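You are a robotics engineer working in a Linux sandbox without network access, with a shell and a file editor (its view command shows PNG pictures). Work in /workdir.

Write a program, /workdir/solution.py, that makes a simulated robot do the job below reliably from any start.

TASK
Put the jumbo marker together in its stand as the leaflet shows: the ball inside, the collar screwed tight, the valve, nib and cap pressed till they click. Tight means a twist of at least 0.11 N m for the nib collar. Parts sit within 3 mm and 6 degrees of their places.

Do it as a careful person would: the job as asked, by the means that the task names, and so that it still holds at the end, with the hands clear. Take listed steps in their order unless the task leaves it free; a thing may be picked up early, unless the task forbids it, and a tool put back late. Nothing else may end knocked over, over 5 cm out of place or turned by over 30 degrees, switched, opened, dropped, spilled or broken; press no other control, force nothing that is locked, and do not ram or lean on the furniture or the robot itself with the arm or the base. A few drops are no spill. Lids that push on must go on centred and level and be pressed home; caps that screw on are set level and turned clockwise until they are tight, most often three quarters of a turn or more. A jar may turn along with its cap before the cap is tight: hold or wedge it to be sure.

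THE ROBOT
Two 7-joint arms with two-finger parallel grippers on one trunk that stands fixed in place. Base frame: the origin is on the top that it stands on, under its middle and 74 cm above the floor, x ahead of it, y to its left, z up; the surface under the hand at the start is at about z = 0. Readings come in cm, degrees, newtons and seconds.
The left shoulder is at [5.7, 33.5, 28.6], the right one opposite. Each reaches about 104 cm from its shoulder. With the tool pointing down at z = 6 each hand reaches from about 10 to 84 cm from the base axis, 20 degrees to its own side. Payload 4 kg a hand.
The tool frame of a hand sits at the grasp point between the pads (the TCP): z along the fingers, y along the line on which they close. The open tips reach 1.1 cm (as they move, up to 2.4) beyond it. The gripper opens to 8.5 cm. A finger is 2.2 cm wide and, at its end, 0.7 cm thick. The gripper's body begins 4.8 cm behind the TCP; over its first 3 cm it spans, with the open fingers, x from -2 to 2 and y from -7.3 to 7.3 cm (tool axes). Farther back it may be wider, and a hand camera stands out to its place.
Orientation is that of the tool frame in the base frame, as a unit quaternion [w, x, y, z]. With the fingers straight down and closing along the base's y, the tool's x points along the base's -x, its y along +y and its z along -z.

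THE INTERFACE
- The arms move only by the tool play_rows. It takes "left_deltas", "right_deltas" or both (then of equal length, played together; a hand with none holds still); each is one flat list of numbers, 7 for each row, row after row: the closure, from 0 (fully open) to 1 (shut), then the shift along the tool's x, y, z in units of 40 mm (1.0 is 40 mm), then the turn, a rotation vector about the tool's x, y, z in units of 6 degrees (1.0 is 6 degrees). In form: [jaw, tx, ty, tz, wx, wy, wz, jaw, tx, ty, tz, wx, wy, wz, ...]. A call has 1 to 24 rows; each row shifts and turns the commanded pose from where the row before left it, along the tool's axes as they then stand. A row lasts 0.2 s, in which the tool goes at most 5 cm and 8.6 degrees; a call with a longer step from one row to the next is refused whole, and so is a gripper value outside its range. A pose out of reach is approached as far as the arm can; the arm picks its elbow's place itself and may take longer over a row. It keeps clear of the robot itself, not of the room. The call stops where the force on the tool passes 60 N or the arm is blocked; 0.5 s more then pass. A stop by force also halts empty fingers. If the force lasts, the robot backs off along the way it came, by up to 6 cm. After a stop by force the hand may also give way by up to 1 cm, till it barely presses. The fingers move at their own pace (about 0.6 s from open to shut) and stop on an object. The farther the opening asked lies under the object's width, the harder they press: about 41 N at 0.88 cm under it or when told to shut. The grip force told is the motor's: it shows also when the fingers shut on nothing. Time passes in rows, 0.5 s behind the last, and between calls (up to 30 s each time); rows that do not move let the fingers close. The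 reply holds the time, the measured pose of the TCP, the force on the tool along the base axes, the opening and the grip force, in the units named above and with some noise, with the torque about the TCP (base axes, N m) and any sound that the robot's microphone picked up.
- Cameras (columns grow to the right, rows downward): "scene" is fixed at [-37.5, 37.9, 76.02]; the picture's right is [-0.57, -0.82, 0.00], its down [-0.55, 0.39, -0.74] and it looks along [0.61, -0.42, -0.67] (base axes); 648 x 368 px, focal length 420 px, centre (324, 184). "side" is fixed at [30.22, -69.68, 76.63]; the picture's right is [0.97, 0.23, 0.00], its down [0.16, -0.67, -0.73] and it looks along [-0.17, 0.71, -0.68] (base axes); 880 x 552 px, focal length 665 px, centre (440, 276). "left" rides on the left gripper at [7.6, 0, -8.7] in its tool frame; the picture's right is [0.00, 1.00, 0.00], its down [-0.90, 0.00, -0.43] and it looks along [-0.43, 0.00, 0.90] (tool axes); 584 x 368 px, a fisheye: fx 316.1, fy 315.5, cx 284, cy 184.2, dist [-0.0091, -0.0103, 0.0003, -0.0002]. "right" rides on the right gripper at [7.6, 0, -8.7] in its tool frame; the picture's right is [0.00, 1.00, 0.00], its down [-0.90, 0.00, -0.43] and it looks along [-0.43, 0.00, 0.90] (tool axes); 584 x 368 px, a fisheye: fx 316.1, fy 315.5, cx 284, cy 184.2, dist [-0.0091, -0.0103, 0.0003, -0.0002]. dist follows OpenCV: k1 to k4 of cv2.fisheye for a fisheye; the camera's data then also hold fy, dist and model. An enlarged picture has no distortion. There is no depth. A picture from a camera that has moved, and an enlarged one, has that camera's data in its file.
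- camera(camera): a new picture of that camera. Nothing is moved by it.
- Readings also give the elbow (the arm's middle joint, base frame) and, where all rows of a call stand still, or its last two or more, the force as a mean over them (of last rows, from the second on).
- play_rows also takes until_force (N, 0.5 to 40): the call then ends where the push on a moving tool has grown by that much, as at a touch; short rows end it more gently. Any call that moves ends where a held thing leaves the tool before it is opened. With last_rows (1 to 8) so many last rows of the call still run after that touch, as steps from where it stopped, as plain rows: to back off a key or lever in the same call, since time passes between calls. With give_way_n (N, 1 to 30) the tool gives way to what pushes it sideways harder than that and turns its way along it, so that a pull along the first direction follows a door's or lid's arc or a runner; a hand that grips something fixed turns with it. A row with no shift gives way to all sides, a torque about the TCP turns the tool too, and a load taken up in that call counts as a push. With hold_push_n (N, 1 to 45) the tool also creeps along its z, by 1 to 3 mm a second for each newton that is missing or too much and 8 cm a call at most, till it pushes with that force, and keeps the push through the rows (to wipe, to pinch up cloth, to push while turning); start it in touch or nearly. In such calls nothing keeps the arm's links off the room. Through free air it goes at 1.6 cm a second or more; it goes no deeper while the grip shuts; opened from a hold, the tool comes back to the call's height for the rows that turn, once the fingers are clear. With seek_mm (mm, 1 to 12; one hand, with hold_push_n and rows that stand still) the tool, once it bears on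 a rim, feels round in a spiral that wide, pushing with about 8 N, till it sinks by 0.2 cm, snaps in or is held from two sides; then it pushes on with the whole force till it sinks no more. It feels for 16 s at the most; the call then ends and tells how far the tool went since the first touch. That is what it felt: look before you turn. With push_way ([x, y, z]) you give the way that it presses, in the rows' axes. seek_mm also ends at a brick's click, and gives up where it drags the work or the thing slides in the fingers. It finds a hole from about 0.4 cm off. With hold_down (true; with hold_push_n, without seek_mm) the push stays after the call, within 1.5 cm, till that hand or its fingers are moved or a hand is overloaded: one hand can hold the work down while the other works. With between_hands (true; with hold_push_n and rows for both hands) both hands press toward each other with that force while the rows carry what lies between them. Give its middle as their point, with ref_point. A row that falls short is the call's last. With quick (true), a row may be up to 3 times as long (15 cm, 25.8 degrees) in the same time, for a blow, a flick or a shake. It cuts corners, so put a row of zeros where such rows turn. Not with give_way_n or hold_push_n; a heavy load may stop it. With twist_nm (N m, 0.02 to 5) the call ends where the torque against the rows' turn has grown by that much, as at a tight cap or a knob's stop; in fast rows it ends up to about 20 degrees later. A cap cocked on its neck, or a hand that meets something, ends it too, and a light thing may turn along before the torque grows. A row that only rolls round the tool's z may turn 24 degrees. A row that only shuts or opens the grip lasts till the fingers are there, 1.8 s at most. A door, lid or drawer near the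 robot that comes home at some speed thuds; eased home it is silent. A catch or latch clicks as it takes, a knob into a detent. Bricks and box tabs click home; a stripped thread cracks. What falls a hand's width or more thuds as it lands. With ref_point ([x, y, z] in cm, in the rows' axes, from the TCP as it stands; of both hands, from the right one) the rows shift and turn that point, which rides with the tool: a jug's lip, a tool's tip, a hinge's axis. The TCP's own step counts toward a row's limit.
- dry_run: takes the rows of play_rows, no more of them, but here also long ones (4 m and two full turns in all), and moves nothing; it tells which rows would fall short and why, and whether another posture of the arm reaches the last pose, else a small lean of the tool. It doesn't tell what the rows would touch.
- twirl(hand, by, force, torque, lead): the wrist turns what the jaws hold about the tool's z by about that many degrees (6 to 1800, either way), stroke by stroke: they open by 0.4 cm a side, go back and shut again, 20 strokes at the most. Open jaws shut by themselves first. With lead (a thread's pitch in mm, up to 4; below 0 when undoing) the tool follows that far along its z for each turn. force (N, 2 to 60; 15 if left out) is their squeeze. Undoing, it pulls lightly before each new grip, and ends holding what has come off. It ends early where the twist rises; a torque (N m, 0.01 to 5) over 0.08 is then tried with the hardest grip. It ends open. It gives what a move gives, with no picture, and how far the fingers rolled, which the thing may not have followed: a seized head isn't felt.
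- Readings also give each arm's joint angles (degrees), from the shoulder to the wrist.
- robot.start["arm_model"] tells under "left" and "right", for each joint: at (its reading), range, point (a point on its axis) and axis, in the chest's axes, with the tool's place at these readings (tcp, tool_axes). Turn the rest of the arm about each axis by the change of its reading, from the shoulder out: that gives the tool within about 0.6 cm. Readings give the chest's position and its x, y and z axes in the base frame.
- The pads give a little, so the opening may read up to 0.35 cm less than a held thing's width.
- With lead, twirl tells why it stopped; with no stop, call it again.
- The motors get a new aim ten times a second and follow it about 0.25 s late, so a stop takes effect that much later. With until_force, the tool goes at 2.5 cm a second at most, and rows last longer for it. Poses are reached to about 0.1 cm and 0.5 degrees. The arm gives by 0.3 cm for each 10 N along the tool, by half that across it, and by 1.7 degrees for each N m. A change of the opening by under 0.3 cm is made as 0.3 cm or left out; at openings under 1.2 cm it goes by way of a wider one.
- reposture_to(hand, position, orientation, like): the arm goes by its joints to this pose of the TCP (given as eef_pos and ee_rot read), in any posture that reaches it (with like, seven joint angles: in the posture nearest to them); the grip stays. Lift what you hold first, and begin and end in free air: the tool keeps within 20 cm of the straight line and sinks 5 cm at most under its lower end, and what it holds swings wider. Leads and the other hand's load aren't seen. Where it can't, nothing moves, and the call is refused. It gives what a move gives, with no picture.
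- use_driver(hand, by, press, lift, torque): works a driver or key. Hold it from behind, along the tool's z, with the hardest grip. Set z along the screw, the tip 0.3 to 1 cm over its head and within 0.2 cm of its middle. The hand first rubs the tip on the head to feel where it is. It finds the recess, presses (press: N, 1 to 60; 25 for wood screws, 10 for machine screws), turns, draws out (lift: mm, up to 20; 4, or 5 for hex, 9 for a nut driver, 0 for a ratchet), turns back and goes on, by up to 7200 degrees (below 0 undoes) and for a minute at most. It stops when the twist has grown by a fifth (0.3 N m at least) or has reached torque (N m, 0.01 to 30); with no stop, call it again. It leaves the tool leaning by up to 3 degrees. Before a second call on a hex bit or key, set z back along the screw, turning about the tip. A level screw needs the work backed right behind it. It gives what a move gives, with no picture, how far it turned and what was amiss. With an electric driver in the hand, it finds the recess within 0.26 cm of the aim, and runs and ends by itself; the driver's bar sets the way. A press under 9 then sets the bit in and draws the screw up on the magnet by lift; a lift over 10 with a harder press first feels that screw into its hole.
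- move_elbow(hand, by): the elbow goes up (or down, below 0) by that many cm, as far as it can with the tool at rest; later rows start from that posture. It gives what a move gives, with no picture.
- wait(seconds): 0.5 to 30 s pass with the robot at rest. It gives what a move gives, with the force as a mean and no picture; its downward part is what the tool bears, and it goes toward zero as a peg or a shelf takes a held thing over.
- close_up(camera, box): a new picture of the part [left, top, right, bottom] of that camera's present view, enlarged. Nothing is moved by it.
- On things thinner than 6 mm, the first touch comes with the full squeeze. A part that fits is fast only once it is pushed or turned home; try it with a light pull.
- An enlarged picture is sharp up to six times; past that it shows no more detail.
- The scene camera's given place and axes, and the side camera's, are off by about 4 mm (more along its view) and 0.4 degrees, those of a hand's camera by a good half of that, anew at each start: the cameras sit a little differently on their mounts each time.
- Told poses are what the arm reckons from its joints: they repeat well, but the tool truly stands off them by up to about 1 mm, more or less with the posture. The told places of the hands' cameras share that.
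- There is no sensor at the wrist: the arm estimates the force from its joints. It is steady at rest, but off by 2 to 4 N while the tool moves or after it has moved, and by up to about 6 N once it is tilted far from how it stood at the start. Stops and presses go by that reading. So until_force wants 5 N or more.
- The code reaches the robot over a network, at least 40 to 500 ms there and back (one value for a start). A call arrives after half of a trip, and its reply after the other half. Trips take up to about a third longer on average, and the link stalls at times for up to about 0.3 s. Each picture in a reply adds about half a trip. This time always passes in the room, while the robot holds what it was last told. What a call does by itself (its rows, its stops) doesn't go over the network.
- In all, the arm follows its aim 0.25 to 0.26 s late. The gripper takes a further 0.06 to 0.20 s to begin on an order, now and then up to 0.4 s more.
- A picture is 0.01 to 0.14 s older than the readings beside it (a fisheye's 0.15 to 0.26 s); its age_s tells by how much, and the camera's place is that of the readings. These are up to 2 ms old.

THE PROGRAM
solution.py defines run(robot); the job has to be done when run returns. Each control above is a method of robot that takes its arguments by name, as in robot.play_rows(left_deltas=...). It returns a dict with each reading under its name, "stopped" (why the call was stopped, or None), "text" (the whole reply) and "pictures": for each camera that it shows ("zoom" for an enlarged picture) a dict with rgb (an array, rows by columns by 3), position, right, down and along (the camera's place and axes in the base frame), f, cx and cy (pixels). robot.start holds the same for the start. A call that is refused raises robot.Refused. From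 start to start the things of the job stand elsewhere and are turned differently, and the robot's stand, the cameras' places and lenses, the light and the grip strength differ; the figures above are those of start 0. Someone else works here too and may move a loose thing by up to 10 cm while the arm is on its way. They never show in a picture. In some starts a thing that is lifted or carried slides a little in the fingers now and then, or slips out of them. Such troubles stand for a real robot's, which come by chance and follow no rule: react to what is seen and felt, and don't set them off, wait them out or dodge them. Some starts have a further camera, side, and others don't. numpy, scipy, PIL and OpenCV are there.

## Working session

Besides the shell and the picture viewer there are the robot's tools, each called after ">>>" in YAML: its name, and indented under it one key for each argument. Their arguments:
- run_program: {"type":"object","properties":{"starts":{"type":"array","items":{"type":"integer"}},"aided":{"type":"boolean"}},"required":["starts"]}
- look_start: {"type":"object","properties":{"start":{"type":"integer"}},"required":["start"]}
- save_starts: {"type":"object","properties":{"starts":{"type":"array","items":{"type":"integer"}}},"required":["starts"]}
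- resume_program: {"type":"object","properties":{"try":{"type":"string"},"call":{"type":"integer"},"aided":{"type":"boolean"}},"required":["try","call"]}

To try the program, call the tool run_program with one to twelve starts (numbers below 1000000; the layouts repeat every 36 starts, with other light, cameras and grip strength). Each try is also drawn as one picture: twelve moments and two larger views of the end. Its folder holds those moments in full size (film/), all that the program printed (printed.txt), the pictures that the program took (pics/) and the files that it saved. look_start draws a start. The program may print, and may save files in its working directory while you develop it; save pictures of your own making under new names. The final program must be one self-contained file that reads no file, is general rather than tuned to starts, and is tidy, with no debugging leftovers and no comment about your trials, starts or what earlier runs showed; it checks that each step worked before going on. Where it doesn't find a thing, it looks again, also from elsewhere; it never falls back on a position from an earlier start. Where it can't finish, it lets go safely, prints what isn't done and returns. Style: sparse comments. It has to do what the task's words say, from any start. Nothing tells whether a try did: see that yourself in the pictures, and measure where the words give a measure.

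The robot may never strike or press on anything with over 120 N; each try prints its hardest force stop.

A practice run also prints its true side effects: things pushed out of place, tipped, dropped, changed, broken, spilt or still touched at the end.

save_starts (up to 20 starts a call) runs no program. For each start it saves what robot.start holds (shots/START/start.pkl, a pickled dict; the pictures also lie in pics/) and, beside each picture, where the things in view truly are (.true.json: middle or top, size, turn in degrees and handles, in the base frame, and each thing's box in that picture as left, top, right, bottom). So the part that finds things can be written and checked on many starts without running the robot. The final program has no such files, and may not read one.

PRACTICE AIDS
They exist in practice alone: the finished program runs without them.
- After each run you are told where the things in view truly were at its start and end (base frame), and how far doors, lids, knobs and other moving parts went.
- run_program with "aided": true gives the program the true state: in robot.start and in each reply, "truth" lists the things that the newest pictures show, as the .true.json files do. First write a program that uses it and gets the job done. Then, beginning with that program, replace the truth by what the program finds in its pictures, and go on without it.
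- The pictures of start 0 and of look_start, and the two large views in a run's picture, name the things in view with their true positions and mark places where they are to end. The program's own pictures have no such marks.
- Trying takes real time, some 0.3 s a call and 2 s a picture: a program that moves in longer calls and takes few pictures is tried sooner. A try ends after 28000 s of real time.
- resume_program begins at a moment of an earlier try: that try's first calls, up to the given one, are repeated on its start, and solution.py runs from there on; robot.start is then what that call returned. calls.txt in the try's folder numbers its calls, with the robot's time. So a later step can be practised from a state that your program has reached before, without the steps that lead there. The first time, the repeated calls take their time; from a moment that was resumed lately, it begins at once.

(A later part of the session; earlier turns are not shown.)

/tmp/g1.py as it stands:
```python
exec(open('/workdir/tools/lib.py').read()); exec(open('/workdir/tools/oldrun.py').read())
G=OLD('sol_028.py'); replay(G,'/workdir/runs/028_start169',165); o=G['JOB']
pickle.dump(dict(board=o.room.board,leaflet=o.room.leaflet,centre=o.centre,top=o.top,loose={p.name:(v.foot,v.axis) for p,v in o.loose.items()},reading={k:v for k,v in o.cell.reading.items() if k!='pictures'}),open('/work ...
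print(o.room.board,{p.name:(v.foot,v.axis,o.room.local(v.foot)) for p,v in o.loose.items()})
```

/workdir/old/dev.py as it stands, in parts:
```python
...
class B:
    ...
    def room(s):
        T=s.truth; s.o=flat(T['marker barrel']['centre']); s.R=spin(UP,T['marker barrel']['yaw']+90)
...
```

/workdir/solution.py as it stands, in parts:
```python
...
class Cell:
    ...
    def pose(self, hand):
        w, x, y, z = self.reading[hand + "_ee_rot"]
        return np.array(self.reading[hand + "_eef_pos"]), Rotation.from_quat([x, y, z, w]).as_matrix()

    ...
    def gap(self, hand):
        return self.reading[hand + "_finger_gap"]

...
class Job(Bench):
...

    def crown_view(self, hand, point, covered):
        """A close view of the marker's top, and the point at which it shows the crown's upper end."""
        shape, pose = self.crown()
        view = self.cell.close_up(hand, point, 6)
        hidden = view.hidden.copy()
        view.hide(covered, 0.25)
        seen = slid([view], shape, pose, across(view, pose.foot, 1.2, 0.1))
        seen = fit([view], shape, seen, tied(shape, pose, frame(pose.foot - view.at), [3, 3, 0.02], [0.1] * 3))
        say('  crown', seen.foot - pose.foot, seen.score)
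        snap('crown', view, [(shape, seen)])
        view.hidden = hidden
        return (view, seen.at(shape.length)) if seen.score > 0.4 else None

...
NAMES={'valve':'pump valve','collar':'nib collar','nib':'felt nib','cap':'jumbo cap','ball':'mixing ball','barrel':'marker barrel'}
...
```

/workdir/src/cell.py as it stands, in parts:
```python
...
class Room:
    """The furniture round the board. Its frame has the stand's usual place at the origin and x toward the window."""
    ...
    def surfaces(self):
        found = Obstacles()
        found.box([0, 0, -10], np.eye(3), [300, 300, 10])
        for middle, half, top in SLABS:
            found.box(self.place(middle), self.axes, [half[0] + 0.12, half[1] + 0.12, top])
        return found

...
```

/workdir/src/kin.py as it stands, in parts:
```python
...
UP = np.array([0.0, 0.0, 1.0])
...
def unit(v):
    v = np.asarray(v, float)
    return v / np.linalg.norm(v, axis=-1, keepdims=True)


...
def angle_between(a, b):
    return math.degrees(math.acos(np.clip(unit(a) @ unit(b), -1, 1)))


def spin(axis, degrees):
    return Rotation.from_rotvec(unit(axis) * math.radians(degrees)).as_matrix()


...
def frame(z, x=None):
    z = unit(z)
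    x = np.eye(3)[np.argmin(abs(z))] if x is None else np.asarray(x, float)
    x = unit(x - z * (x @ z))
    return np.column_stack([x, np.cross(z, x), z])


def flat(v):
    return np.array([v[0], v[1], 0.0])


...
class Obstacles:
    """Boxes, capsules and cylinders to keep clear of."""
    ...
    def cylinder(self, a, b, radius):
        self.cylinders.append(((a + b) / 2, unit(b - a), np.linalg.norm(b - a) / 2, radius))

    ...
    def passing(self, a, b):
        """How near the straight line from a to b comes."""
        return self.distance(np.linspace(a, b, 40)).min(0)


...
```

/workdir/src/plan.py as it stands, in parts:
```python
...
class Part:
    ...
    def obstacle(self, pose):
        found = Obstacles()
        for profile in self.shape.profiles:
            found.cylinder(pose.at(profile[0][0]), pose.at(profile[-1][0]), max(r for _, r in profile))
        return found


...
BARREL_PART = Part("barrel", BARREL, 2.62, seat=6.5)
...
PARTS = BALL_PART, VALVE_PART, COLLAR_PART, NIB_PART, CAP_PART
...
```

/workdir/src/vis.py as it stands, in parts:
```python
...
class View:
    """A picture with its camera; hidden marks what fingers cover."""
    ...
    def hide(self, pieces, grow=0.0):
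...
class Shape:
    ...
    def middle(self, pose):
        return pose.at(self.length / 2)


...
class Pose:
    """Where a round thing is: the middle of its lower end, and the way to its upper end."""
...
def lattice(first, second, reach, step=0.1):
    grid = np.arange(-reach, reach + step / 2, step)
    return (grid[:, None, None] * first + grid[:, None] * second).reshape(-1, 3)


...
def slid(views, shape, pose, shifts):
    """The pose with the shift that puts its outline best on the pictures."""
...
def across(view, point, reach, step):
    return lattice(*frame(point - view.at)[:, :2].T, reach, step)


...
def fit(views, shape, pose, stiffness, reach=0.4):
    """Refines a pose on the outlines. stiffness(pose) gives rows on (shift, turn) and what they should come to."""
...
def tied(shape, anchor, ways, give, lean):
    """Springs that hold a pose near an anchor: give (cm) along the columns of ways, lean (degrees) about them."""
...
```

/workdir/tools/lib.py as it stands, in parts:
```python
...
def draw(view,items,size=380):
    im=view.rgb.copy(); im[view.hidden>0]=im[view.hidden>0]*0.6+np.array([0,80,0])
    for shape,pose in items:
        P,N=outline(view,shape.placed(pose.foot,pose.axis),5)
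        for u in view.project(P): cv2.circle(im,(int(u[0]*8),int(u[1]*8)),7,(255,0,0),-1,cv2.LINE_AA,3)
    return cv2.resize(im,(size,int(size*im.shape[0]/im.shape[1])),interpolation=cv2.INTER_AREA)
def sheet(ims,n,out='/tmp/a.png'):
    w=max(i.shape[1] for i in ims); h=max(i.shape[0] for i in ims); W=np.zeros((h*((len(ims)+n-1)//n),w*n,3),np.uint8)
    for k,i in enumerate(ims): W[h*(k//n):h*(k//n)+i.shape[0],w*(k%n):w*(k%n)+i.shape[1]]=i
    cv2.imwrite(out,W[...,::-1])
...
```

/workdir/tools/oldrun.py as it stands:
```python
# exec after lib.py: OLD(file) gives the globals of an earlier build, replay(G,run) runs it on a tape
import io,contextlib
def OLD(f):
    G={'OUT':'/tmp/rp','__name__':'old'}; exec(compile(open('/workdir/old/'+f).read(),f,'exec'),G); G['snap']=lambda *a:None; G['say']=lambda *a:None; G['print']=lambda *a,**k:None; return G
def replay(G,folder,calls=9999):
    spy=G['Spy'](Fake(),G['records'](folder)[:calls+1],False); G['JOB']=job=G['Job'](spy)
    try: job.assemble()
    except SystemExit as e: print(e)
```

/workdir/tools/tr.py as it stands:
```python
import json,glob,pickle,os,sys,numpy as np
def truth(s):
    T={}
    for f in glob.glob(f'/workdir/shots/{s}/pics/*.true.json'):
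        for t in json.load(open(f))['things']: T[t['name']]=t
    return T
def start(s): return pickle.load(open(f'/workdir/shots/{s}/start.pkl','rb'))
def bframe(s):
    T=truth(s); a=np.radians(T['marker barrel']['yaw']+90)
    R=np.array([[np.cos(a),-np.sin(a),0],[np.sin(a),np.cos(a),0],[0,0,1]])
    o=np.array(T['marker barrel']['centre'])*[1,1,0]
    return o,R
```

```bash
cd /workdir && ls -la runs/029_start169 | head -20; ls -la runs/*/record.pkl | awk '{print $5,$9}' | tail -50; ls old; grep -v -E '^  #|^travel|^survey|^  route' runs/029_start169/log.txt | tail -60 | cut -c1-230; cat tools/nibdata.py
```

```text
total 39200
drwxr-xr-x  2 agent agent     4096 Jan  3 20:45 .
drwxr-xr-x 96 agent agent     4096 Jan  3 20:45 ..
-rw-r--r--  1 agent agent     7126 Jan  1  1970 calls.txt
-rw-r--r--  1 agent agent  1576464 Jan  1  1970 film.png
-rw-r--r--  1 agent agent    20831 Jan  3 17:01 log.txt
-rw-r--r--  1 agent agent      239 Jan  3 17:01 printed.txt
-rw-r--r--  1 agent agent 34563662 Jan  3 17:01 record.pkl
-rw-r--r--  1 agent agent    98920 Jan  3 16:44 solution.py
-rw-r--r--  1 agent agent    35172 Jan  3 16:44 v001_005_survey.jpg
-rw-r--r--  1 agent agent    34538 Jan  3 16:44 v002_005_survey.jpg
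-rw-r--r--  1 agent agent    37215 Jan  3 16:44 v003_007_marker.jpg
-rw-r--r--  1 agent agent    39183 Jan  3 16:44 v004_007_marker.jpg
-rw-r--r--  1 agent agent    36287 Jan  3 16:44 v005_009_s_cap.jpg
-rw-r--r--  1 agent agent    39693 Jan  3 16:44 v006_009_s_cap.jpg
-rw-r--r--  1 agent agent    31544 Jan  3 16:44 v007_011_s_nib.jpg
-rw-r--r--  1 agent agent    29944 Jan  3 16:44 v008_011_s_nib.jpg
-rw-r--r--  1 agent agent    31002 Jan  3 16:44 v009_013_s_collar.jpg
-rw-r--r--  1 agent agent    27936 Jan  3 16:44 v010_013_s_collar.jpg
-rw-r--r--  1 agent agent    34790 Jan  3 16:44 v011_015_s_valve.jpg
9225801 runs/024_start118/record.pkl
10216767 runs/024_start119/record.pkl
23517863 runs/025_start146/record.pkl
28234984 runs/025_start147/record.pkl
23240602 runs/025_start148/record.pkl
12483792 runs/026_start144/record.pkl
25268402 runs/026_start145/record.pkl
24396793 runs/026_start149/record.pkl
37558644 runs/026_start150/record.pkl
23437277 runs/026_start151/record.pkl
25978817 runs/026_start152/record.pkl
30411886 runs/026_start153/record.pkl
26515613 runs/026_start155/record.pkl
31372196 runs/026_start157/record.pkl
22272318 runs/026_start158/record.pkl
37376358 runs/026_start169/record.pkl
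9939420 runs/027_start180/record.pkl
11031780 runs/027_start181/record.pkl
9169787 runs/027_start182/record.pkl
10555486 runs/027_start183/record.pkl
9341602 runs/027_start184/record.pkl
10526605 runs/027_start185/record.pkl
11880199 runs/027_start186/record.pkl
9296662 runs/027_start187/record.pkl
10721992 runs/027_start188/record.pkl
10181246 runs/027_start189/record.pkl
25816962 runs/028_start144/record.pkl
37302231 runs/028_start149/record.pkl
23399482 runs/028_start150/record.pkl
32701970 runs/028_start169/record.pkl
36888439 runs/028_start172/record.pkl
25330064 runs/028_start226/record.pkl
23623148 runs/028_start228/record.pkl
22376288 runs/028_start231/record.pkl
36987234 runs/028_start232/record.pkl
26593604 runs/028_start233/record.pkl
32480413 runs/028_start234/record.pkl
24718527 runs/028_start235/record.pkl
34563662 runs/029_start169/record.pkl
24575920 runs/029_start236/record.pkl
33416311 runs/029_start237/record.pkl
22054812 runs/029_start238/record.pkl
30551880 runs/029_start239/record.pkl
28724469 runs/029_start240/record.pkl
24203112 runs/029_start242/record.pkl
29238594 runs/029_start243/record.pkl
25798223 runs/029_start245/record.pkl
26560191 runs/029_start246/record.pkl
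29429034 runs/029_start247/record.pkl
25123892 runs/029_start248/record.pkl
base0.py
dev.py
e1.py
e2.py
e3.py
e4.py
sol_025.py
sol_026.py
sol_028.py
sol_029.py
x0.py
x1.py
x1_collar.py
glance [-0.01 -0.04  0.  ] 0.03 0.91
  crown [ 0.    0.06 -0.08] 0.93
  crown [ 0.08 -0.    0.01] 0.96
sight [0.09 0.09 0.05] 0.36 1.05 centre [19.15  5.87  0.  ] ('barrel', [19.0, 5.8, 7.4], 'tilt', 0) ('collar', [19.1, 5.8, 18.0], 'tilt', 1)
  crown [ 0.02 -0.05  0.06] 0.95
lined up [ 0.    0.01 -0.02] 0.29 0.82
lowered collar 12.73 12.7 ('collar', [19.1, 5.8, 14.7], 'tilt', 1)
witness [ 0.08 -0.4  -0.2 ] 0.41 0.94
screw plans [(np.float64(3.579050945069163), 'left')]
barrel [-0.13 -0.02  0.01] 0.84
collar below [18.96  5.76 12.75] 0.78 [19.03  5.83  0.  ] ('collar', [19.0, 5.8, 14.7], 'tilt', 0)
collar below [19.09  5.84 11.86] 0.64 [18.96  5.76  0.  ] ('collar', [19.0, 5.8, 13.8], 'tilt', 0)
twirled 1059.0 the twist at the wrist rose to the torque asked for [18.96  5.76 12.75] [19.09  5.84 11.86] ('collar', [19.0, 5.8, 13.8], 'tilt', 0)
inspect nib [11.43 27.15  0.6 ] [-0.15 -0.99 -0.  ] 0.92 0.63 ('nib', [11.4, 27.2, 0.6], 'tilt', 90)
options nib [('left', []), ('right', [])]
options nib [('left', []), ('right', [9.0, 9.1])]
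grip nib right [11.75 27.1   2.66] axis in tool [0. 1. 0.] z [-0.49  0.08 -0.87] way [ 0.49 -0.08  0.87] 4.2 4.76
glance [-0.64  0.2   0.  ] 0.13 0.59
TROUBLE the fingers missed the nib
room [19.03  5.75 -4.68] 0.79 [40.46 11.1  -6.6 ] 0.55
marker [19.11  5.76  1.2 ] 0.43 [18.99  5.68 11.79] 0.52 ('barrel', [19.0, 5.8, 7.4], 'tilt', 0)
inspect nib [11.44 27.16  0.6 ] [-0.16 -0.99 -0.  ] 0.92 0.51 ('nib', [11.4, 27.2, 0.6], 'tilt', 90)
options nib [('left', []), ('right', [])]
options nib [('left', []), ('right', [8.9, 9.1])]
grip nib right [11.76 27.1   2.66] axis in tool [-0.  1. -0.] z [-0.49  0.08 -0.87] way [ 0.49 -0.08  0.87] 4.2 4.76
glance [-0.66  0.14  0.  ] 1.35 0.62
TROUBLE the fingers missed the nib
room [19.03  5.75 -4.68] 0.8 [40.46 11.1  -6.6 ] 0.55
marker [19.09  5.78  1.2 ] 0.46 [18.98  5.71 11.79] 0.52 ('barrel', [19.0, 5.8, 7.4], 'tilt', 0)
inspect nib [11.47 27.16  0.6 ] [-0.15 -0.99 -0.  ] 0.92 0.48 ('nib', [11.4, 27.2, 0.6], 'tilt', 90)
options nib [('left', []), ('right', [])]
options nib [('left', []), ('right', [8.8, 8.9])]
grip nib right [11.79 27.11  2.66] axis in tool [ 0.  1. -0.] z [-0.49  0.08 -0.87] way [ 0.49 -0.08  0.87] 4.2 4.76
glance [-0.71  0.18  0.  ] 0.32 0.54
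TROUBLE the nib is not where it was
room [19.14  5.75 -4.68] 0.79 [40.46 11.1  -6.6 ] 0.55
marker [19.08  5.76  1.2 ] 0.45 [19.01  5.79 11.88] 0.79 ('barrel', [19.0, 5.8, 7.4], 'tilt', 0)
inspect nib [11.47 27.13  0.6 ] [-0.15 -0.99 -0.  ] 0.92 0.48 ('nib', [11.4, 27.2, 0.6], 'tilt', 90)
options nib [('left', []), ('right', [])]
options nib [('left', []), ('right', [8.2, 8.4])]
grip nib right [11.79 27.08  2.66] axis in tool [-0.  1.  0.] z [-0.49  0.08 -0.87] way [ 0.49 -0.08  0.87] 4.6 4.76
glance [-0.73  0.25  0.  ] 0.65 0.61
TROUBLE the nib is not where it was
room [19.14  5.75 -4.68] 0.79 [40.46 11.1  -6.6 ] 0.55
marker [19.11  5.79  1.2 ] 0.42 [18.99  5.68 11.79] 0.52 ('barrel', [19.0, 5.8, 7.4], 'tilt', 0)
inspect nib [11.45 27.15  0.6 ] [-0.15 -0.99  0.  ] 0.92 0.49 ('nib', [11.4, 27.2, 0.6], 'tilt', 90)
options nib [('left', []), ('right', [])]
options nib [('left', []), ('right', [8.7, 8.8])]
grip nib right [11.77 27.11  2.67] axis in tool [ 0.  1. -0.] z [-0.49  0.07 -0.87] way [ 0.49 -0.07  0.87] 4.2 4.76
glance [-0.78  0.21  0.  ] 1.79 0.52
TROUBLE the nib is not where it was
room [19.14  5.75 -4.68] 0.79 [40.46 11.1  -6.6 ] 0.55
marker [19.14  5.78  1.2 ] 0.43 [19.   5.7 11.8] 0.52 ('barrel', [19.0, 5.8, 7.4], 'tilt', 0)
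inspect nib [11.6  27.22  0.6 ] [-0.15 -0.99 -0.  ] 0.92 0.5 ('nib', [11.4, 27.2, 0.6], 'tilt', 90)
options nib [('left', []), ('right', [])]
options nib [('left', []), ('right', [8.5, 8.7])]
grip nib right [12.   27.15  2.79] axis in tool [-0.  1.  0.] z [-0.49  0.08 -0.87] way [ 0.49 -0.08  0.87] 5.1 5.83
glance [-0.91  0.13  0.  ] 1.21 0.57
TROUBLE the nib is not where it was
calls 318 real 1037 cpu 53
# nibdata.py: collects every pair of views that sight() fitted, from recorded aided runs, into data/sights_RUN.pkl
exec(open('/workdir/tools/lib.py').read()); exec(open('/workdir/tools/oldrun.py').read())
import inspect as ins
for folder in sys.argv[1:]:
    name=os.path.basename(folder)
    if os.path.exists('/workdir/data/sights_%s.pkl'%name): continue
    G=OLD('../runs/%s/solution.py'%name); out=[]; plain=G['likeliest']
    def hook(views,shape,guesses,reach,hinge=None):
        pose=plain(views,shape,guesses,reach,hinge); L=ins.currentframe().f_back.f_locals
        if 'pair' in L:
            job=L['self']; part=L['part']; t=G['TRUTH'][NAMES[part.name]]; c=job.crown()
            vs=[dict(v.__dict__,keys={}) for v in views]
            out.append(dict(run=name,part=part.name,views=vs,guess=(L['guess'].foot,L['guess'].axis),p=L['p'],r=L['r'],gap=job.cell.gap(L['hand']),centre=job.centre,top=job.top,
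                            pose=(pose.foot,pose.axis,pose.score),true=np.array(t['centre']),tilt=t['tilt'],barrel=np.array(G['TRUTH']['marker barrel']['centre']),
                            collar=np.array(G['TRUTH']['nib collar']['centre'])))
        return pose
    G['likeliest']=hook
    replay(G,folder); pickle.dump(out,open('/workdir/data/sights_%s.pkl'%name,'wb')); print(name,len(out),flush=True)
```

```bash
cd /workdir && cat > tools/glancedata.py <<'EOF'
# glancedata.py: collects every glance and crown view from recorded aided runs into data/glances_RUN.pkl
exec(open('/workdir/tools/lib.py').read()); exec(open('/workdir/tools/oldrun.py').read())
import inspect as ins
def small(v):
    d=dict(v.__dict__,keys={}); d['rgb']=cv2.imencode('.png',d['rgb'])[1].tobytes(); d['hidden']=cv2.imencode('.png',d['hidden'])[1].tobytes(); return d
for folder in sys.argv[1:]:
    name=os.path.basename(folder)
    if os.path.exists('/workdir/data/glances_%s.pkl'%name): continue
    G=OLD('../runs/%s/solution.py'%name); out=[]; plain=G['Cell'].close_up
    def hook(cell,hand,point,radius):
        view=plain(cell,hand,point,radius); F=ins.currentframe().f_back; L=F.f_locals; who=F.f_code.co_name
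        job=G.get('JOB')
        if who=='glance' and F.f_back.f_code.co_name=='pick':
            P=F.f_back.f_locals; part=P['part']; t=G['TRUTH'][NAMES[part.name]]
            out.append(dict(kind='pick',run=name,call=G['SPY'][0].n,part=part.name,view=small(view),planned=(L['pose'].foot,L['pose'].axis),hand=hand,tool=cell.pose(hand),gap=cell.gap(hand),
                 board=job.room.board,centre=job.centre,top=job.top,loose={p.name:(q.foot,q.axis) for p,q in job.loose.items()},true=np.array(t['centre']),tilt=t['tilt']))
        if who=='crown_view':
            part=[p for p in job.built if p.name not in('ball','nib')][-1]
            out.append(dict(kind='crown',by=F.f_back.f_code.co_name,run=name,call=G['SPY'][0].n,part=part.name,view=small(view),centre=job.centre,top=job.top,covered=L['covered'],true=np.array(G['TRUTH']['marker barrel']['centre'])))
        return view
    G['Cell'].close_up=hook
    try: replay(G,folder)
    except Exception as e: print(name,'ERR',repr(e)[:80])
    pickle.dump(out,open('/workdir/data/glances_%s.pkl'%name,'wb')); print(name,len(out),flush=True)
EOF
export OMP_NUM_THREADS=1 OPENBLAS_NUM_THREADS=1
(python3 tools/glancedata.py runs/029_* > /tmp/g1.txt 2>&1 &) ; timeout 570 python3 tools/glancedata.py runs/028_* > /tmp/g2.txt 2>&1; cat /tmp/g1.txt /tmp/g2.txt
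```

```text
029_start169 14
029_start236 16
029_start237 34
029_start238 16
029_start239 27
029_start240 20
029_start242 16
029_start243 18
029_start245 16
029_start246 17
029_start247 19
029_start248 17
028_start144 20
028_start149 17
028_start150 17
028_start169 8
028_start172 30
028_start226 16
028_start228 16
028_start231 16
028_start232 21
028_start233 19
028_start234 20
028_start235 17
```

```bash
cd /workdir && export OMP_NUM_THREADS=1 OPENBLAS_NUM_THREADS=1
(python3 tools/glancedata.py runs/026_start14* runs/026_start150 runs/026_start151 runs/025* > /tmp/g1.txt 2>&1 &) ; timeout 570 python3 tools/glancedata.py runs/026_start15[2-9] runs/026_start169 > /tmp/g2.txt 2>&1; sleep 20; cat /tmp/g1.txt /tmp/g2.txt
cat >> tools/lib.py <<'EOF'
def glances(kind):
    out=[]
    for f in sorted(glob.glob('/workdir/data/glances_*.pkl')):
        out+=[c for c in pickle.load(open(f,'rb')) if c['kind']==kind]
    return out
def thaw(d):
    v=View.__new__(View); v.__dict__.update(d); v.keys={}
    v.rgb=cv2.imdecode(np.frombuffer(d['rgb'],np.uint8),1); v.hidden=cv2.imdecode(np.frombuffer(d['hidden'],np.uint8),0); return v
BY={p.name:p for p in (*PARTS,BARREL_PART)}
EOF
```

```text
tape ended at play_rows
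026_start144 0
026_start145 20
026_start149 18
026_start150 14
026_start151 18
025_start146 18
025_start147 20
026_start152 16
026_start153 22
026_start155 27
026_start157 24
026_start158 16
026_start169 9
```

```bash
cd /workdir && sed -n 1,104p src/kin.py; sed -n 198,295p src/kin.py
```

```text
"""Puts the jumbo marker together: ball, valve, collar, nib, cap. Lengths in cm."""
import math
from collections import namedtuple
from contextlib import contextmanager, suppress
from copy import copy
from itertools import product

import cv2
import numpy as np
from scipy.linalg import block_diag
from scipy.spatial.transform import Rotation

UP = np.array([0.0, 0.0, 1.0])
HANDS = ("left", "right")
OTHER = {"left": "right", "right": "left"}
FULL_GAP = 8.53
LENS = np.array([7.6, 0.0, -8.7])
LENS_WAY = np.array([-0.43, 0.0, 0.903])

Goal = namedtuple("Goal", "p r cost onward note posture", defaults=(0.0, (), None, None))


class Trouble(Exception):
    pass


class NoWay(Trouble):
    pass


# ---------------------------------------------------------------- geometry

def unit(v):
    v = np.asarray(v, float)
    return v / np.linalg.norm(v, axis=-1, keepdims=True)


def heading(azimuth, elevation=0.0):
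    a, e = math.radians(azimuth), math.radians(elevation)
    return np.array([math.cos(a) * math.cos(e), math.sin(a) * math.cos(e), math.sin(e)])


def azimuth_of(v):
    return math.degrees(math.atan2(v[1], v[0]))


def angle_between(a, b):
    return math.degrees(math.acos(np.clip(unit(a) @ unit(b), -1, 1)))


def spin(axis, degrees):
    return Rotation.from_rotvec(unit(axis) * math.radians(degrees)).as_matrix()


def swing(a, b):
    """The shortest rotation that takes direction a to direction b."""
    n = np.cross(a, b)
    return spin(n, angle_between(a, b)) if np.linalg.norm(n) > 1e-9 else np.eye(3)


def frame(z, x=None):
    z = unit(z)
    x = np.eye(3)[np.argmin(abs(z))] if x is None else np.asarray(x, float)
    x = unit(x - z * (x @ z))
    return np.column_stack([x, np.cross(z, x), z])


def flat(v):
    return np.array([v[0], v[1], 0.0])


def turns(axis, angles):
    k = np.cross(np.eye(3), axis)
    return np.eye(3) + np.sin(angles)[:, None, None] * k + (1 - np.cos(angles))[:, None, None] * (k @ k)


def wrap(a):
    return (a + np.pi) % (2 * np.pi) - np.pi


# ---------------------------------------------------------------- the robot's shape

def tip_reach(gap):
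    return float(np.interp(gap, [0, 3, 5, 7, 8.5], [2.4, 2.38, 2.15, 1.7, 1.1]))


def hand_spheres(gap):
    """Rows of x, y, z, radius in the tool frame."""
    g, tip = gap / 2, tip_reach(gap)
    knuckle = np.interp(gap, [0, 3, 8.5], [5.5, 5.9, 6.4]), np.interp(gap, [0, 3, 8.5], [-6.3, -7.1, -8.9])
    s = [(x, k * (g + 0.35), tip - 0.35, 0.36) for k in (-1, 1) for x in (-0.75, 0, 0.75)]
    s += [(x, k * (g + y), tip - 0.05, 0.05) for k in (-1, 1) for x in (-1.05, 1.05) for y in (0.05, 0.65)]
    s += [(x, k * (g + 0.68), tip - z, 0.7) for k in (-1, 1) for x in (-0.45, 0.45) for z in (1.25, 2.2, 3.1)]
    for k in (-1, 1):
        s += [(x, k * (g + y), tip - z, 0.95) for x in (-0.55, 0.55) for y, z in ((0.8, 4.4), (2.4, 5.0))]
        s += [(0, k * (knuckle[0] * t + (g + 2.4) * (1 - t)), knuckle[1] * t + (tip - 5) * (1 - t), 1.45)
              for t in (0.35, 0.7, 1)]
        s += [(0, k * (g / 2 + 1.1), -5.6, 2.0), (0, k * 2.2, -7.8, 2.4), (-4.3, k * 0.6, -9.4, 1.7),
              (5.5, k * 2.7, -15.2, 2.3)]
    s += [(0, 0, z, 4.1) for z in (-12.5, -16, -19.5, -23)]
    s += [(-4.3, 0, -11.2, 2.0), (8.0, 0, -9.9, 2.1), (5.0, 0, -11.5, 1.2), (5.5, 0, -15.2, 2.3)]
    return np.array(s, float)




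class Obstacles:
    """Boxes, capsules and cylinders to keep clear of."""

    def __init__(self, *others):
        self.boxes = [b for o in others for b in o.boxes]
        self.capsules = [c for o in others for c in o.capsules]
        self.cylinders = [c for o in others for c in o.cylinders]

    def box(self, centre, axes, half, margin=0.0):
        self.boxes.append((np.asarray(centre, float), axes, np.asarray(half, float), margin))

    def capsule(self, a, b, radius):
        self.capsules.append((np.asarray(a, float), np.asarray(b, float) - a + 1e-6, radius))

    def cylinder(self, a, b, radius):
        self.cylinders.append(((a + b) / 2, unit(b - a), np.linalg.norm(b - a) / 2, radius))

    def distance(self, points):
        shape, points = points.shape[:-1], points.reshape(-1, 3)
        best = np.full(len(points), 1e3)
        for centre, axes, half, margin in self.boxes:
            d = abs((points - centre) @ axes) - half
            out = np.maximum(d, 0)
            inside = np.minimum(np.maximum(np.maximum(d[:, 0], d[:, 1]), d[:, 2]), 0)
            best = np.minimum(best, np.sqrt(np.einsum("ij,ij->i", out, out)) + inside - margin)
        for a, way, radius in self.capsules:
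            d = points - a
            d = d - np.clip(d @ way / (way @ way), 0, 1)[:, None] * way
            best = np.minimum(best, np.sqrt(np.einsum("ij,ij->i", d, d)) - radius)
        for middle, axis, half, radius in self.cylinders:
            d = points - middle
            along = d @ axis
            side, end = np.sqrt(abs(np.einsum("ij,ij->i", d, d) - along ** 2)) - radius, abs(along) - half
            best = np.minimum(best, np.hypot(np.maximum(side, 0), np.maximum(end, 0)) + np.minimum(np.maximum(side, end), 0))
        return best.reshape(shape)

    def clearance(self, centres, radii):
        return (self.distance(centres) - radii).min(-1)

    def passing(self, a, b):
        """How near the straight line from a to b comes."""
        return self.distance(np.linspace(a, b, 40)).min(0)


class Space:
    """Where one arm may go, with a given hand shape, among given obstacles."""

    def __init__(self, arm, obstacles, tool_spheres):
        self.arm, self.obstacles, self.tool_spheres, self.column = arm, obstacles, tool_spheres, arm.column()

    def hand_clearance(self, p, r):
        hand = p[..., None, :] + self.tool_spheres[:, :3] @ np.swapaxes(r, -1, -2)
        return Obstacles(self.obstacles, self.column).clearance(hand, self.tool_spheres[:, 3])

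    def arm_clearance(self, q):
        links, radii, hand = self.arm.spheres(q, self.tool_spheres)
        big = self.tool_spheres[:, 3] > 1.6
        own = np.linalg.norm(hand[:, big, None] - links[:, None, :4], axis=-1)
        own = (own - self.tool_spheres[big, 3, None] - radii[:4]).min((1, 2))
        return np.minimum.reduce([self.obstacles.clearance(links, radii) - 1.0, own,
                                  self.column.clearance(links[:, 5:], radii[5:])])

    def clearance(self, q):
        return np.minimum(self.arm_clearance(q), self.hand_clearance(*self.arm.forward(q)[:2]))

    def postures(self, p, r, onward=()):
        """The clear postures for a pose from which the onward poses are in reach too, and how awkward each is."""
        q = self.arm.postures(p, r)
        if not len(q):
            return q, np.empty(0)
        room, spare = self.arm_clearance(q), self.arm.slack(q)
        for pose in onward:
            then, reached = self.arm.refine(q, *pose)
            room = np.minimum(room, np.where(reached, self.arm_clearance(then), -1))
            spare = np.minimum(spare, self.arm.slack(then))
        cost = np.maximum(0, 6 - room) * 0.5 + np.maximum(0, 20 - spare) * 0.1 + abs(q[:, 0]) * 0.4
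        cost += np.maximum(0, 0.3 - abs(q[:, 5])) * 6 + (q[:, 5] < 0) * 1.0 + abs(q[:, 2]) * 0.3
        cost += np.maximum(0, -self.arm.forward(q)[2][:, 3, 0]) * 0.1 + np.maximum(0, self.arm.oddness(q)) * 10
        good = (room > 0.3) & (spare > 4)
        return q[good], cost[good]

    def ranked(self, goals, start, room=0.5, count=4):
        """The goals that can be reached, each with its best posture and its full cost; the cheapest come first."""
        found = []
        for goal in sorted(goals, key=lambda goal: goal.cost):
            if len(found) >= count and goal.cost + 1.5 > found[0].cost:
                break
            if self.hand_clearance(goal.p, goal.r) > room:
                q, cost = self.postures(goal.p, goal.r, goal.onward)
                if len(q):
                    cost = cost + goal.cost + 0.4 * np.linalg.norm(q - start, axis=1)
                    found.append(goal._replace(cost=cost.min(), posture=q[cost.argmin()]))
                    found.sort(key=lambda goal: goal.cost)
        return found

    def route(self, start, goal, rng, leash, odd, refused):
```

```bash
cd /workdir && cat > /tmp/e1.py <<'EOF'
exec(open('/workdir/tools/lib.py').read())
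C=glances('pick'); print(len(C))
def room_of(c):
    room=Room.__new__(Room); room.board=c['board']; room.origin,room.axes=flat(room.board),spin(UP,room.board[2]); return room
rows=[]
for c in C:
    part=BY[c['part']]; shape=part.shape; pose=Pose(*c['planned']); res=[]
    for masked in (0,1):
        view=thaw(c['view'])
        if masked:
            room=room_of(c); st=Obstacles(); st.cylinder(c['centre'],c['centre']+UP*2.9,4.15)
            things=Obstacles(room.surfaces(),st,*[BY[n].obstacle(Pose(*q)) for n,q in c['loose'].items() if n!=part.name])
            m=shape.middle(pose); way=unit(view.at-m); pts=m+lattice(*np.eye(3)[:2],3.4,0.2)
            view.hide(pts[things.passing(pts+way*0.4,pts+way*6)<0][:,None]+lattice(*np.eye(3)[:2],0.1,0.2))
        s=slid([view],shape,pose,lattice(*np.eye(3)[:2],0.8))
        f=fit([view],shape,s,tied(shape,pose,np.eye(3),[3,3,0.02],[0.1,0.1,10]))
        s2=slid([view],shape,f,np.zeros((1,3)))
        res+=[np.linalg.norm(shape.middle(f)-shape.middle(pose)),np.linalg.norm((shape.middle(f)-c['true'])[:2]),angle_between(f.axis,pose.axis),s.score,f.score,s2.score]
    off=np.linalg.norm((shape.middle(pose)-c['true'])[:2])
    rows.append([off]+res)
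    if off>0.25 or res[0]>0.2 or res[6]>0.2 or res[10]<0.72 or res[11]<0.55: print(c['run'],c['call'],c['part'],'off %.2f'%off,np.array(res[:6]),np.array(res[6:]))
R=np.array(rows); g=R[:,0]<0.4
print(np.percentile(R[g],[0,5,50,95,100],axis=0))
EOF
python3 /tmp/e1.py
```

```text
178
025_start146 113 collar off 0.11 [0.2  0.13 0.64 0.85 0.96 0.84] [0.2  0.13 0.64 0.85 0.96 0.84]
026_start153 210 cap off 7.21 [0.95 8.16 0.86 0.01 0.44 0.  ] [0.95 8.16 0.86 0.01 0.44 0.  ]
028_start172 51 valve off 0.14 [0.22 0.12 0.15 0.87 0.97 0.87] [0.22 0.12 0.15 0.87 0.97 0.87]
028_start172 190 nib off 10.16 [1.84 9.35 0.33 0.04 0.46 0.11] [1.84 9.35 0.33 0.04 0.46 0.11]
028_start234 171 nib off 8.57 [1.48 7.09 3.8  0.09 0.47 0.08] [1.48 7.09 3.8  0.09 0.47 0.08]
028_start234 251 cap off 0.12 [0.21 0.1  0.06 0.87 0.93 0.87] [0.21 0.1  0.06 0.87 0.93 0.87]
028_start235 107 collar off 0.08 [0.09 0.09 0.09 0.72 0.71 0.61] [0.09 0.09 0.09 0.72 0.71 0.61]
028_start235 227 cap off 8.99 [1.18 8.79 5.27 0.1  0.37 0.11] [1.18 8.79 5.27 0.1  0.37 0.11]
029_start169 173 nib off 0.06 [0.67 0.63 0.13 0.52 0.59 0.54] [0.06 0.08 0.23 0.77 0.93 0.74]
029_start169 203 nib off 0.06 [0.63 0.58 1.35 0.53 0.62 0.52] [0.1  0.15 0.3  0.78 0.93 0.75]
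029_start169 233 nib off 0.08 [0.75 0.67 0.32 0.53 0.54 0.54] [0.04 0.05 0.08 0.75 0.92 0.75]
029_start169 260 nib off 0.10 [0.75 0.67 0.65 0.53 0.61 0.54] [0.09 0.02 0.17 0.79 0.92 0.74]
029_start169 288 nib off 0.07 [0.76 0.7  1.79 0.53 0.52 0.52] [0.03 0.04 0.09 0.75 0.92 0.74]
029_start169 315 nib off 0.20 [0.88 0.69 1.21 0.46 0.57 0.52] [0.19 0.04 0.29 0.78 0.9  0.74]
029_start243 198 nib off 8.66 [0.69 8.16 0.26 0.03 0.56 0.03] [0.69 8.16 0.26 0.03 0.56 0.03]
029_start247 200 nib off 0.06 [0.23 0.17 0.11 0.87 0.97 0.85] [0.23 0.17 0.11 0.87 0.97 0.85]
[[0.   0.   0.   0.   0.46 0.52 0.52 0.   0.   0.   0.65 0.71 0.6 ]
 [0.01 0.01 0.02 0.01 0.74 0.77 0.71 0.01 0.02 0.01 0.78 0.85 0.75]
 [0.06 0.07 0.07 0.14 0.87 0.96 0.87 0.07 0.07 0.13 0.87 0.96 0.86]
 [0.15 0.21 0.19 0.66 0.87 0.98 0.87 0.18 0.15 0.59 0.87 0.98 0.87]
 [0.2  0.88 0.7  1.79 0.87 0.98 0.87 0.23 0.26 1.29 0.87 0.98 0.87]]
```

```bash
cd /workdir && cat > /tmp/e2.py <<'EOF'
exec(open('/workdir/tools/lib.py').read())
C=glances('crown'); print(len(C))
rows=[]
for c in C:
    part=BY[c['part']]; shape=part.showing; pose=Pose(c['centre']+UP*part.seat,UP)
    view=thaw(c['view']); view.hide(c['covered'],0.25); res=[]
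    springs=tied(shape,pose,frame(pose.foot-view.at),[3,3,0.02],[0.1]*3)
    s=slid([view],shape,pose,across(view,pose.foot,1.2,0.1))
    for g,reach in ((s,0.4),(pose,0.24)):
        f=fit([view],shape,g,springs,reach)
        res+=[np.linalg.norm(f.foot-pose.foot),(f.foot-pose.foot)[2],f.score,slid([view],shape,f,np.zeros((1,3))).score]
    off=np.linalg.norm((c['centre']-c['true'])[:2]); rows.append([off]+res)
    if off>0.4 or res[0]>0.45 or res[2]<0.55 or res[3]<0.2 or abs(res[0]-res[4])>0.1: print(c['run'],c['call'],c['by'],c['part'],'off %.2f'%off,np.array(res[:4]),np.array(res[4:]))
R=np.array(rows)
print(np.percentile(R,[0,2,5,50,95,98,100],axis=0))
EOF
python3 /tmp/e2.py
```

```text
507
026_start145 67 lined_up barrel off 0.08 [0.16 0.1  0.39 0.58] [0.19 0.12 0.41 0.6 ]
026_start153 274 sight collar off 3.84 [ 1.75 -0.92  0.36  0.44] [ 0.37  0.12  0.27 -0.  ]
026_start153 277 sight collar off 3.84 [ 0.8  -0.54  0.36  0.02] [ 0.43 -0.32  0.36  0.01]
026_start153 281 sight collar off 3.84 [ 1.68 -0.77  0.26  0.18] [ 0.25  0.03  0.19 -0.03]
026_start153 290 sight collar off 3.84 [ 1.31 -0.99  0.25  0.07] [0.45 0.15 0.29 0.01]
028_start144 77 lined_up barrel off 0.09 [ 1.04 -0.68  0.62  0.49] [0.   0.   0.64 0.42]
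028_start233 57 sight barrel off 0.13 [0.1  0.01 0.55 0.28] [0.1  0.01 0.55 0.28]
028_start233 66 lined_up barrel off 0.05 [0.08 0.05 0.41 0.54] [0.08 0.05 0.48 0.54]
028_start234 69 lined_up barrel off 0.10 [0.07 0.04 0.49 0.62] [0.   0.   0.72 0.6 ]
029_start237 73 sight barrel off 0.03 [ 0.03 -0.02  0.52  0.41] [ 0.03 -0.02  0.54  0.41]
029_start237 76 lined_up barrel off 0.03 [ 1.11 -0.78  0.41  0.4 ] [ 0.02 -0.02  0.51  0.36]
029_start237 94 lined_up barrel off 0.02 [ 1.1  -0.77  0.43  0.41] [ 0.03 -0.01  0.53  0.37]
029_start237 107 sight barrel off 0.02 [0.02 0.   0.51 0.41] [ 0.02 -0.    0.52  0.41]
029_start237 109 lined_up barrel off 0.02 [ 1.11 -0.78  0.42  0.4 ] [ 0.05 -0.02  0.52  0.37]
029_start237 125 sight barrel off 0.02 [ 0.03 -0.01  0.53  0.41] [ 0.02 -0.    0.49  0.41]
029_start237 127 lined_up barrel off 0.02 [ 1.1  -0.77  0.43  0.41] [0.03 0.01 0.38 0.36]
029_start237 154 sight barrel off 0.05 [0.04 0.02 0.55 0.41] [0.03 0.02 0.56 0.41]
029_start237 156 lined_up barrel off 0.01 [ 1.11 -0.78  0.31  0.41] [ 0.02 -0.01  0.54  0.36]
029_start237 170 sight barrel off 0.01 [ 0.01 -0.01  0.49  0.41] [ 0.02 -0.01  0.54  0.41]
029_start237 172 lined_up barrel off 0.01 [ 1.1  -0.77  0.44  0.4 ] [ 0.02 -0.01  0.54  0.36]
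029_start239 70 sight barrel off 0.07 [ 1.23 -0.87  0.6   0.29] [0.04 0.02 0.56 0.13]
029_start239 76 sight barrel off 0.44 [0.42 0.08 0.85 0.74] [0.42 0.08 0.85 0.74]
029_start239 83 sight barrel off 0.42 [ 0.97 -0.67  0.48  0.53] [0.25 0.09 0.72 0.56]
029_start239 87 lined_up barrel off 0.59 [ 0.77 -0.51  0.43  0.59] [0.35 0.21 0.73 0.57]
029_start239 92 sight barrel off 0.59 [0.27 0.19 0.72 0.7 ] [0.27 0.2  0.72 0.7 ]
029_start239 97 sight barrel off 0.59 [ 0.95 -0.58  0.37  0.26] [ 0.38 -0.06  0.27  0.25]
029_start239 102 sight barrel off 0.59 [ 0.42 -0.25  0.69  0.49] [ 0.41 -0.24  0.66  0.5 ]
029_start239 107 sight barrel off 0.59 [ 0.83 -0.54  0.48  0.5 ] [0.41 0.21 0.69 0.46]
029_start239 111 lined_up barrel off 0.52 [ 0.74 -0.49  0.43  0.54] [0.37 0.22 0.68 0.43]
029_start239 124 sight barrel off 0.52 [0.27 0.15 0.72 0.69] [0.27 0.15 0.72 0.69]
029_start239 126 sight barrel off 0.52 [0.19 0.14 0.87 0.81] [0.19 0.14 0.87 0.81]
[[ 0.01  0.   -0.99  0.25  0.02  0.   -0.32  0.19 -0.03]
 [ 0.01  0.01 -0.68  0.43  0.4   0.01 -0.1   0.51  0.36]
 [ 0.02  0.01 -0.1   0.58  0.48  0.02 -0.07  0.62  0.44]
 [ 0.08  0.07  0.01  0.87  0.79  0.07  0.01  0.87  0.79]
 [ 0.2   0.24  0.1   0.96  0.87  0.2   0.11  0.96  0.87]
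 [ 0.52  1.04  0.13  0.97  0.87  0.29  0.15  0.97  0.87]
 [ 3.84  1.75  0.19  0.98  0.87  0.45  0.22  0.98  0.87]]
```

```bash
cd /workdir && grep -v -E '^  #|^travel|^survey|^  route' runs/029_start239/log.txt | sed -n 1,50p | cut -c1-220; cat runs/029_start239/printed.txt; cat > /tmp/e3.py <<'EOF'
exec(open('/workdir/tools/lib.py').read())
C=glances('crown'); ims=[]
want=[('029_start239',70),('029_start239',83),('029_start239',87),('029_start239',97),('029_start239',107),('029_start237',73),('029_start237',76),('028_start144',77),('028_start233',57),('028_start233',66),('026_start145',67),('028_start234',69)]
for c in C:
    if (c['run'],c['call']) in want:
        part=BY[c['part']]; shape=part.showing; pose=Pose(c['centre']+UP*part.seat,UP)
        view=thaw(c['view']); view.hide(c['covered'],0.25)
        springs=tied(shape,pose,frame(pose.foot-view.at),[3,3,0.02],[0.1]*3)
        f=fit([view],shape,pose,springs,0.24); view.hidden[:]=0
        im=draw(view,[(shape,f)],400); cv2.putText(im,'%s %d'%(c['run'],c['call']),(5,15),0,0.5,(255,0,0)); ims.append(im)
sheet(ims,4)
EOF
python3 /tmp/e3.py
```

```text
room [15.78  3.22  7.95] 0.83 [38.77  7.12  0.51] 0.67
marker [15.82  3.17  1.2 ] 0.36 [15.78  3.11  6.52] 0.78 ('barrel', [15.7, 3.0, 7.4], 'tilt', 0)
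ball [20.87 18.91  3.08] 0.87 [True, True] ('ball', [20.8, 18.9, 2.9], 'tilt', 0)
options ball [('left', []), ('right', [1.4, 1.5])]
grip ball right [20.87 18.91  4.96] axis in tool [ 0.  0. -1.] z [-0. -0. -1.] way [0. 0. 1.] 2.6 0.0
ball [20.78 18.94  3.08] 0.87 [True] ('ball', [20.8, 18.9, 2.9], 'tilt', 0)
glance [-0.03 -0.06  0.  ] 0.01 0.73
ball in hand [-0.09  0.    2.04] [-0.   -0.    2.04] [15.74  2.95 17.33] ('ball', [15.8, 3.0, 17.4], 'tilt', 1)
drop [15.75  3.05 13.1 ] ('ball', [15.7, 3.0, 13.7], 'tilt', 1) ('barrel', [15.7, 3.0, 7.4], 'tilt', 0)
inside [-0.1  0.   0. ] 0.87 ('ball', [15.7, 3.1, 2.8], 'tilt', 1)
inspect valve [15.2  11.83  2.15] [-0.48  0.87  0.12] 0.97 0.98 ('valve', [15.2, 11.8, 2.2], 'tilt', 83)
options valve [('left', [5.8, 5.9]), ('right', [4.7, 4.7])]
grip valve right [14.18 13.69  4.18] axis in tool [-0.98 -0.   -0.17] z [ 0.03 -0.05 -1.  ] way [0. 0. 1.] 2.59 2.79
glance [-0.01 -0.01  0.  ] 0.57 0.96
  crown [-0.06  0.04 -0.  ] 0.86
  crown [-0.71  0.5  -0.87] 0.6
sight [-0.31  0.21  1.2 ] 0.61 0.63 centre [15.33  3.25  0.  ] ('barrel', [15.7, 3.0, 7.4], 'tilt', 0) ('valve', [15.7, 3.1, 16.5], 'tilt', 1)
  crown [ 0.3  -0.27  0.08] 0.85
sight [-0.25  0.3   1.23] 0.9 0.57 centre [15.43  3.32  0.  ] ('barrel', [15.7, 3.0, 7.4], 'tilt', 0) ('valve', [15.7, 3.1, 16.5], 'tilt', 1)
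  crown [ 0.11  0.69 -0.67] 0.48
sight [0.17 0.58 1.07] 0.1 0.59 centre [15.81  3.58  0.  ] ('barrel', [15.7, 3.0, 7.4], 'tilt', 0) ('valve', [15.7, 3.1, 16.5], 'tilt', 1)
  crown [-0.31  0.49 -0.51] 0.43
lined up [ 0.   -0.02  0.02] 0.61 0.78
lowered valve 12.04 10.93 ('valve', [15.6, 3.1, 12.6], 'tilt', 1)
  crown [ 0.02 -0.19  0.19] 0.72
  crown [-0.73 -0.21 -0.58] 0.37
  crown [ 0.08 -0.33 -0.25] 0.69
  crown [-0.55  0.32 -0.54] 0.48
sight [-0.17 -0.09  0.03] 1.15 0.67 centre [15.67  3.52  0.  ] ('barrel', [15.7, 3.0, 7.4], 'tilt', 0) ('valve', [15.6, 2.9, 15.4], 'tilt', 1)
  crown [-0.47  0.3  -0.49] 0.43
lined up [ 0.03  0.04 -0.04] 0.33 0.93
lowered valve 12.09 10.93 ('valve', [15.7, 2.9, 12.6], 'tilt', 1)
  crown [ 0.1  -0.2   0.15] 0.72
  crown [-0.07 -0.09  0.14] 0.87
sight [-0.03 -0.5  -1.18] 0.76 0.96 centre [15.63  3.06  0.  ] ('barrel', [15.7, 3.0, 7.4], 'tilt', 0) ('valve', [15.7, 3.0, 15.4], 'tilt', 0)
  crown [ 0.    0.01 -0.02] 0.83
lined up [-0.02 -0.02  0.07] 0.3 0.95
lowered valve 10.88 10.93 ('valve', [15.6, 3.1, 12.6], 'tilt', 0)
witness [-0.   -0.42 -0.2 ] 0.98 0.65
pressed valve 29.4 14.09 14.2 heard: snap ('valve', [15.8, 2.9, 12.5], 'tilt', 1)
inspect collar [ 14.68 -13.67   2.53] [-0.62 -0.77 -0.16] 0.93 0.86 ('collar', [14.7, -13.7, 2.5], 'tilt', 99)
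options collar [('left', [4.8, 4.8]), ('right', [9.2, 10.3])]
grip collar left [ 14.   -14.53   3.74] axis in tool [ 0.98 -0.    0.17] z [-0.01 -0.01 -1.  ] way [0. 0. 1.] 3.56 0.61
glance [0.02 0.01 0.  ] 0.78 0.93
  crown [-0.01  0.01  0.02] 0.96
  crown [ 0.05 -0.03  0.03] 0.9
sight [-0.06 -0.07 -0.02] 1.91 1.04 centre [15.67  3.03  0.  ] ('barrel', [15.7, 3.0, 7.4], 'tilt', 0) ('collar', [15.6, 3.0, 18.0], 'tilt', 1)
  crown [0.03 0.01 0.03] 0.95
lined up [ 0.01 -0.02 -0.01] 0.68 0.85
lowered collar 12.72 12.7 ('collar', [15.6, 3.0, 14.7], 'tilt', 1)
The marker is put together.
```

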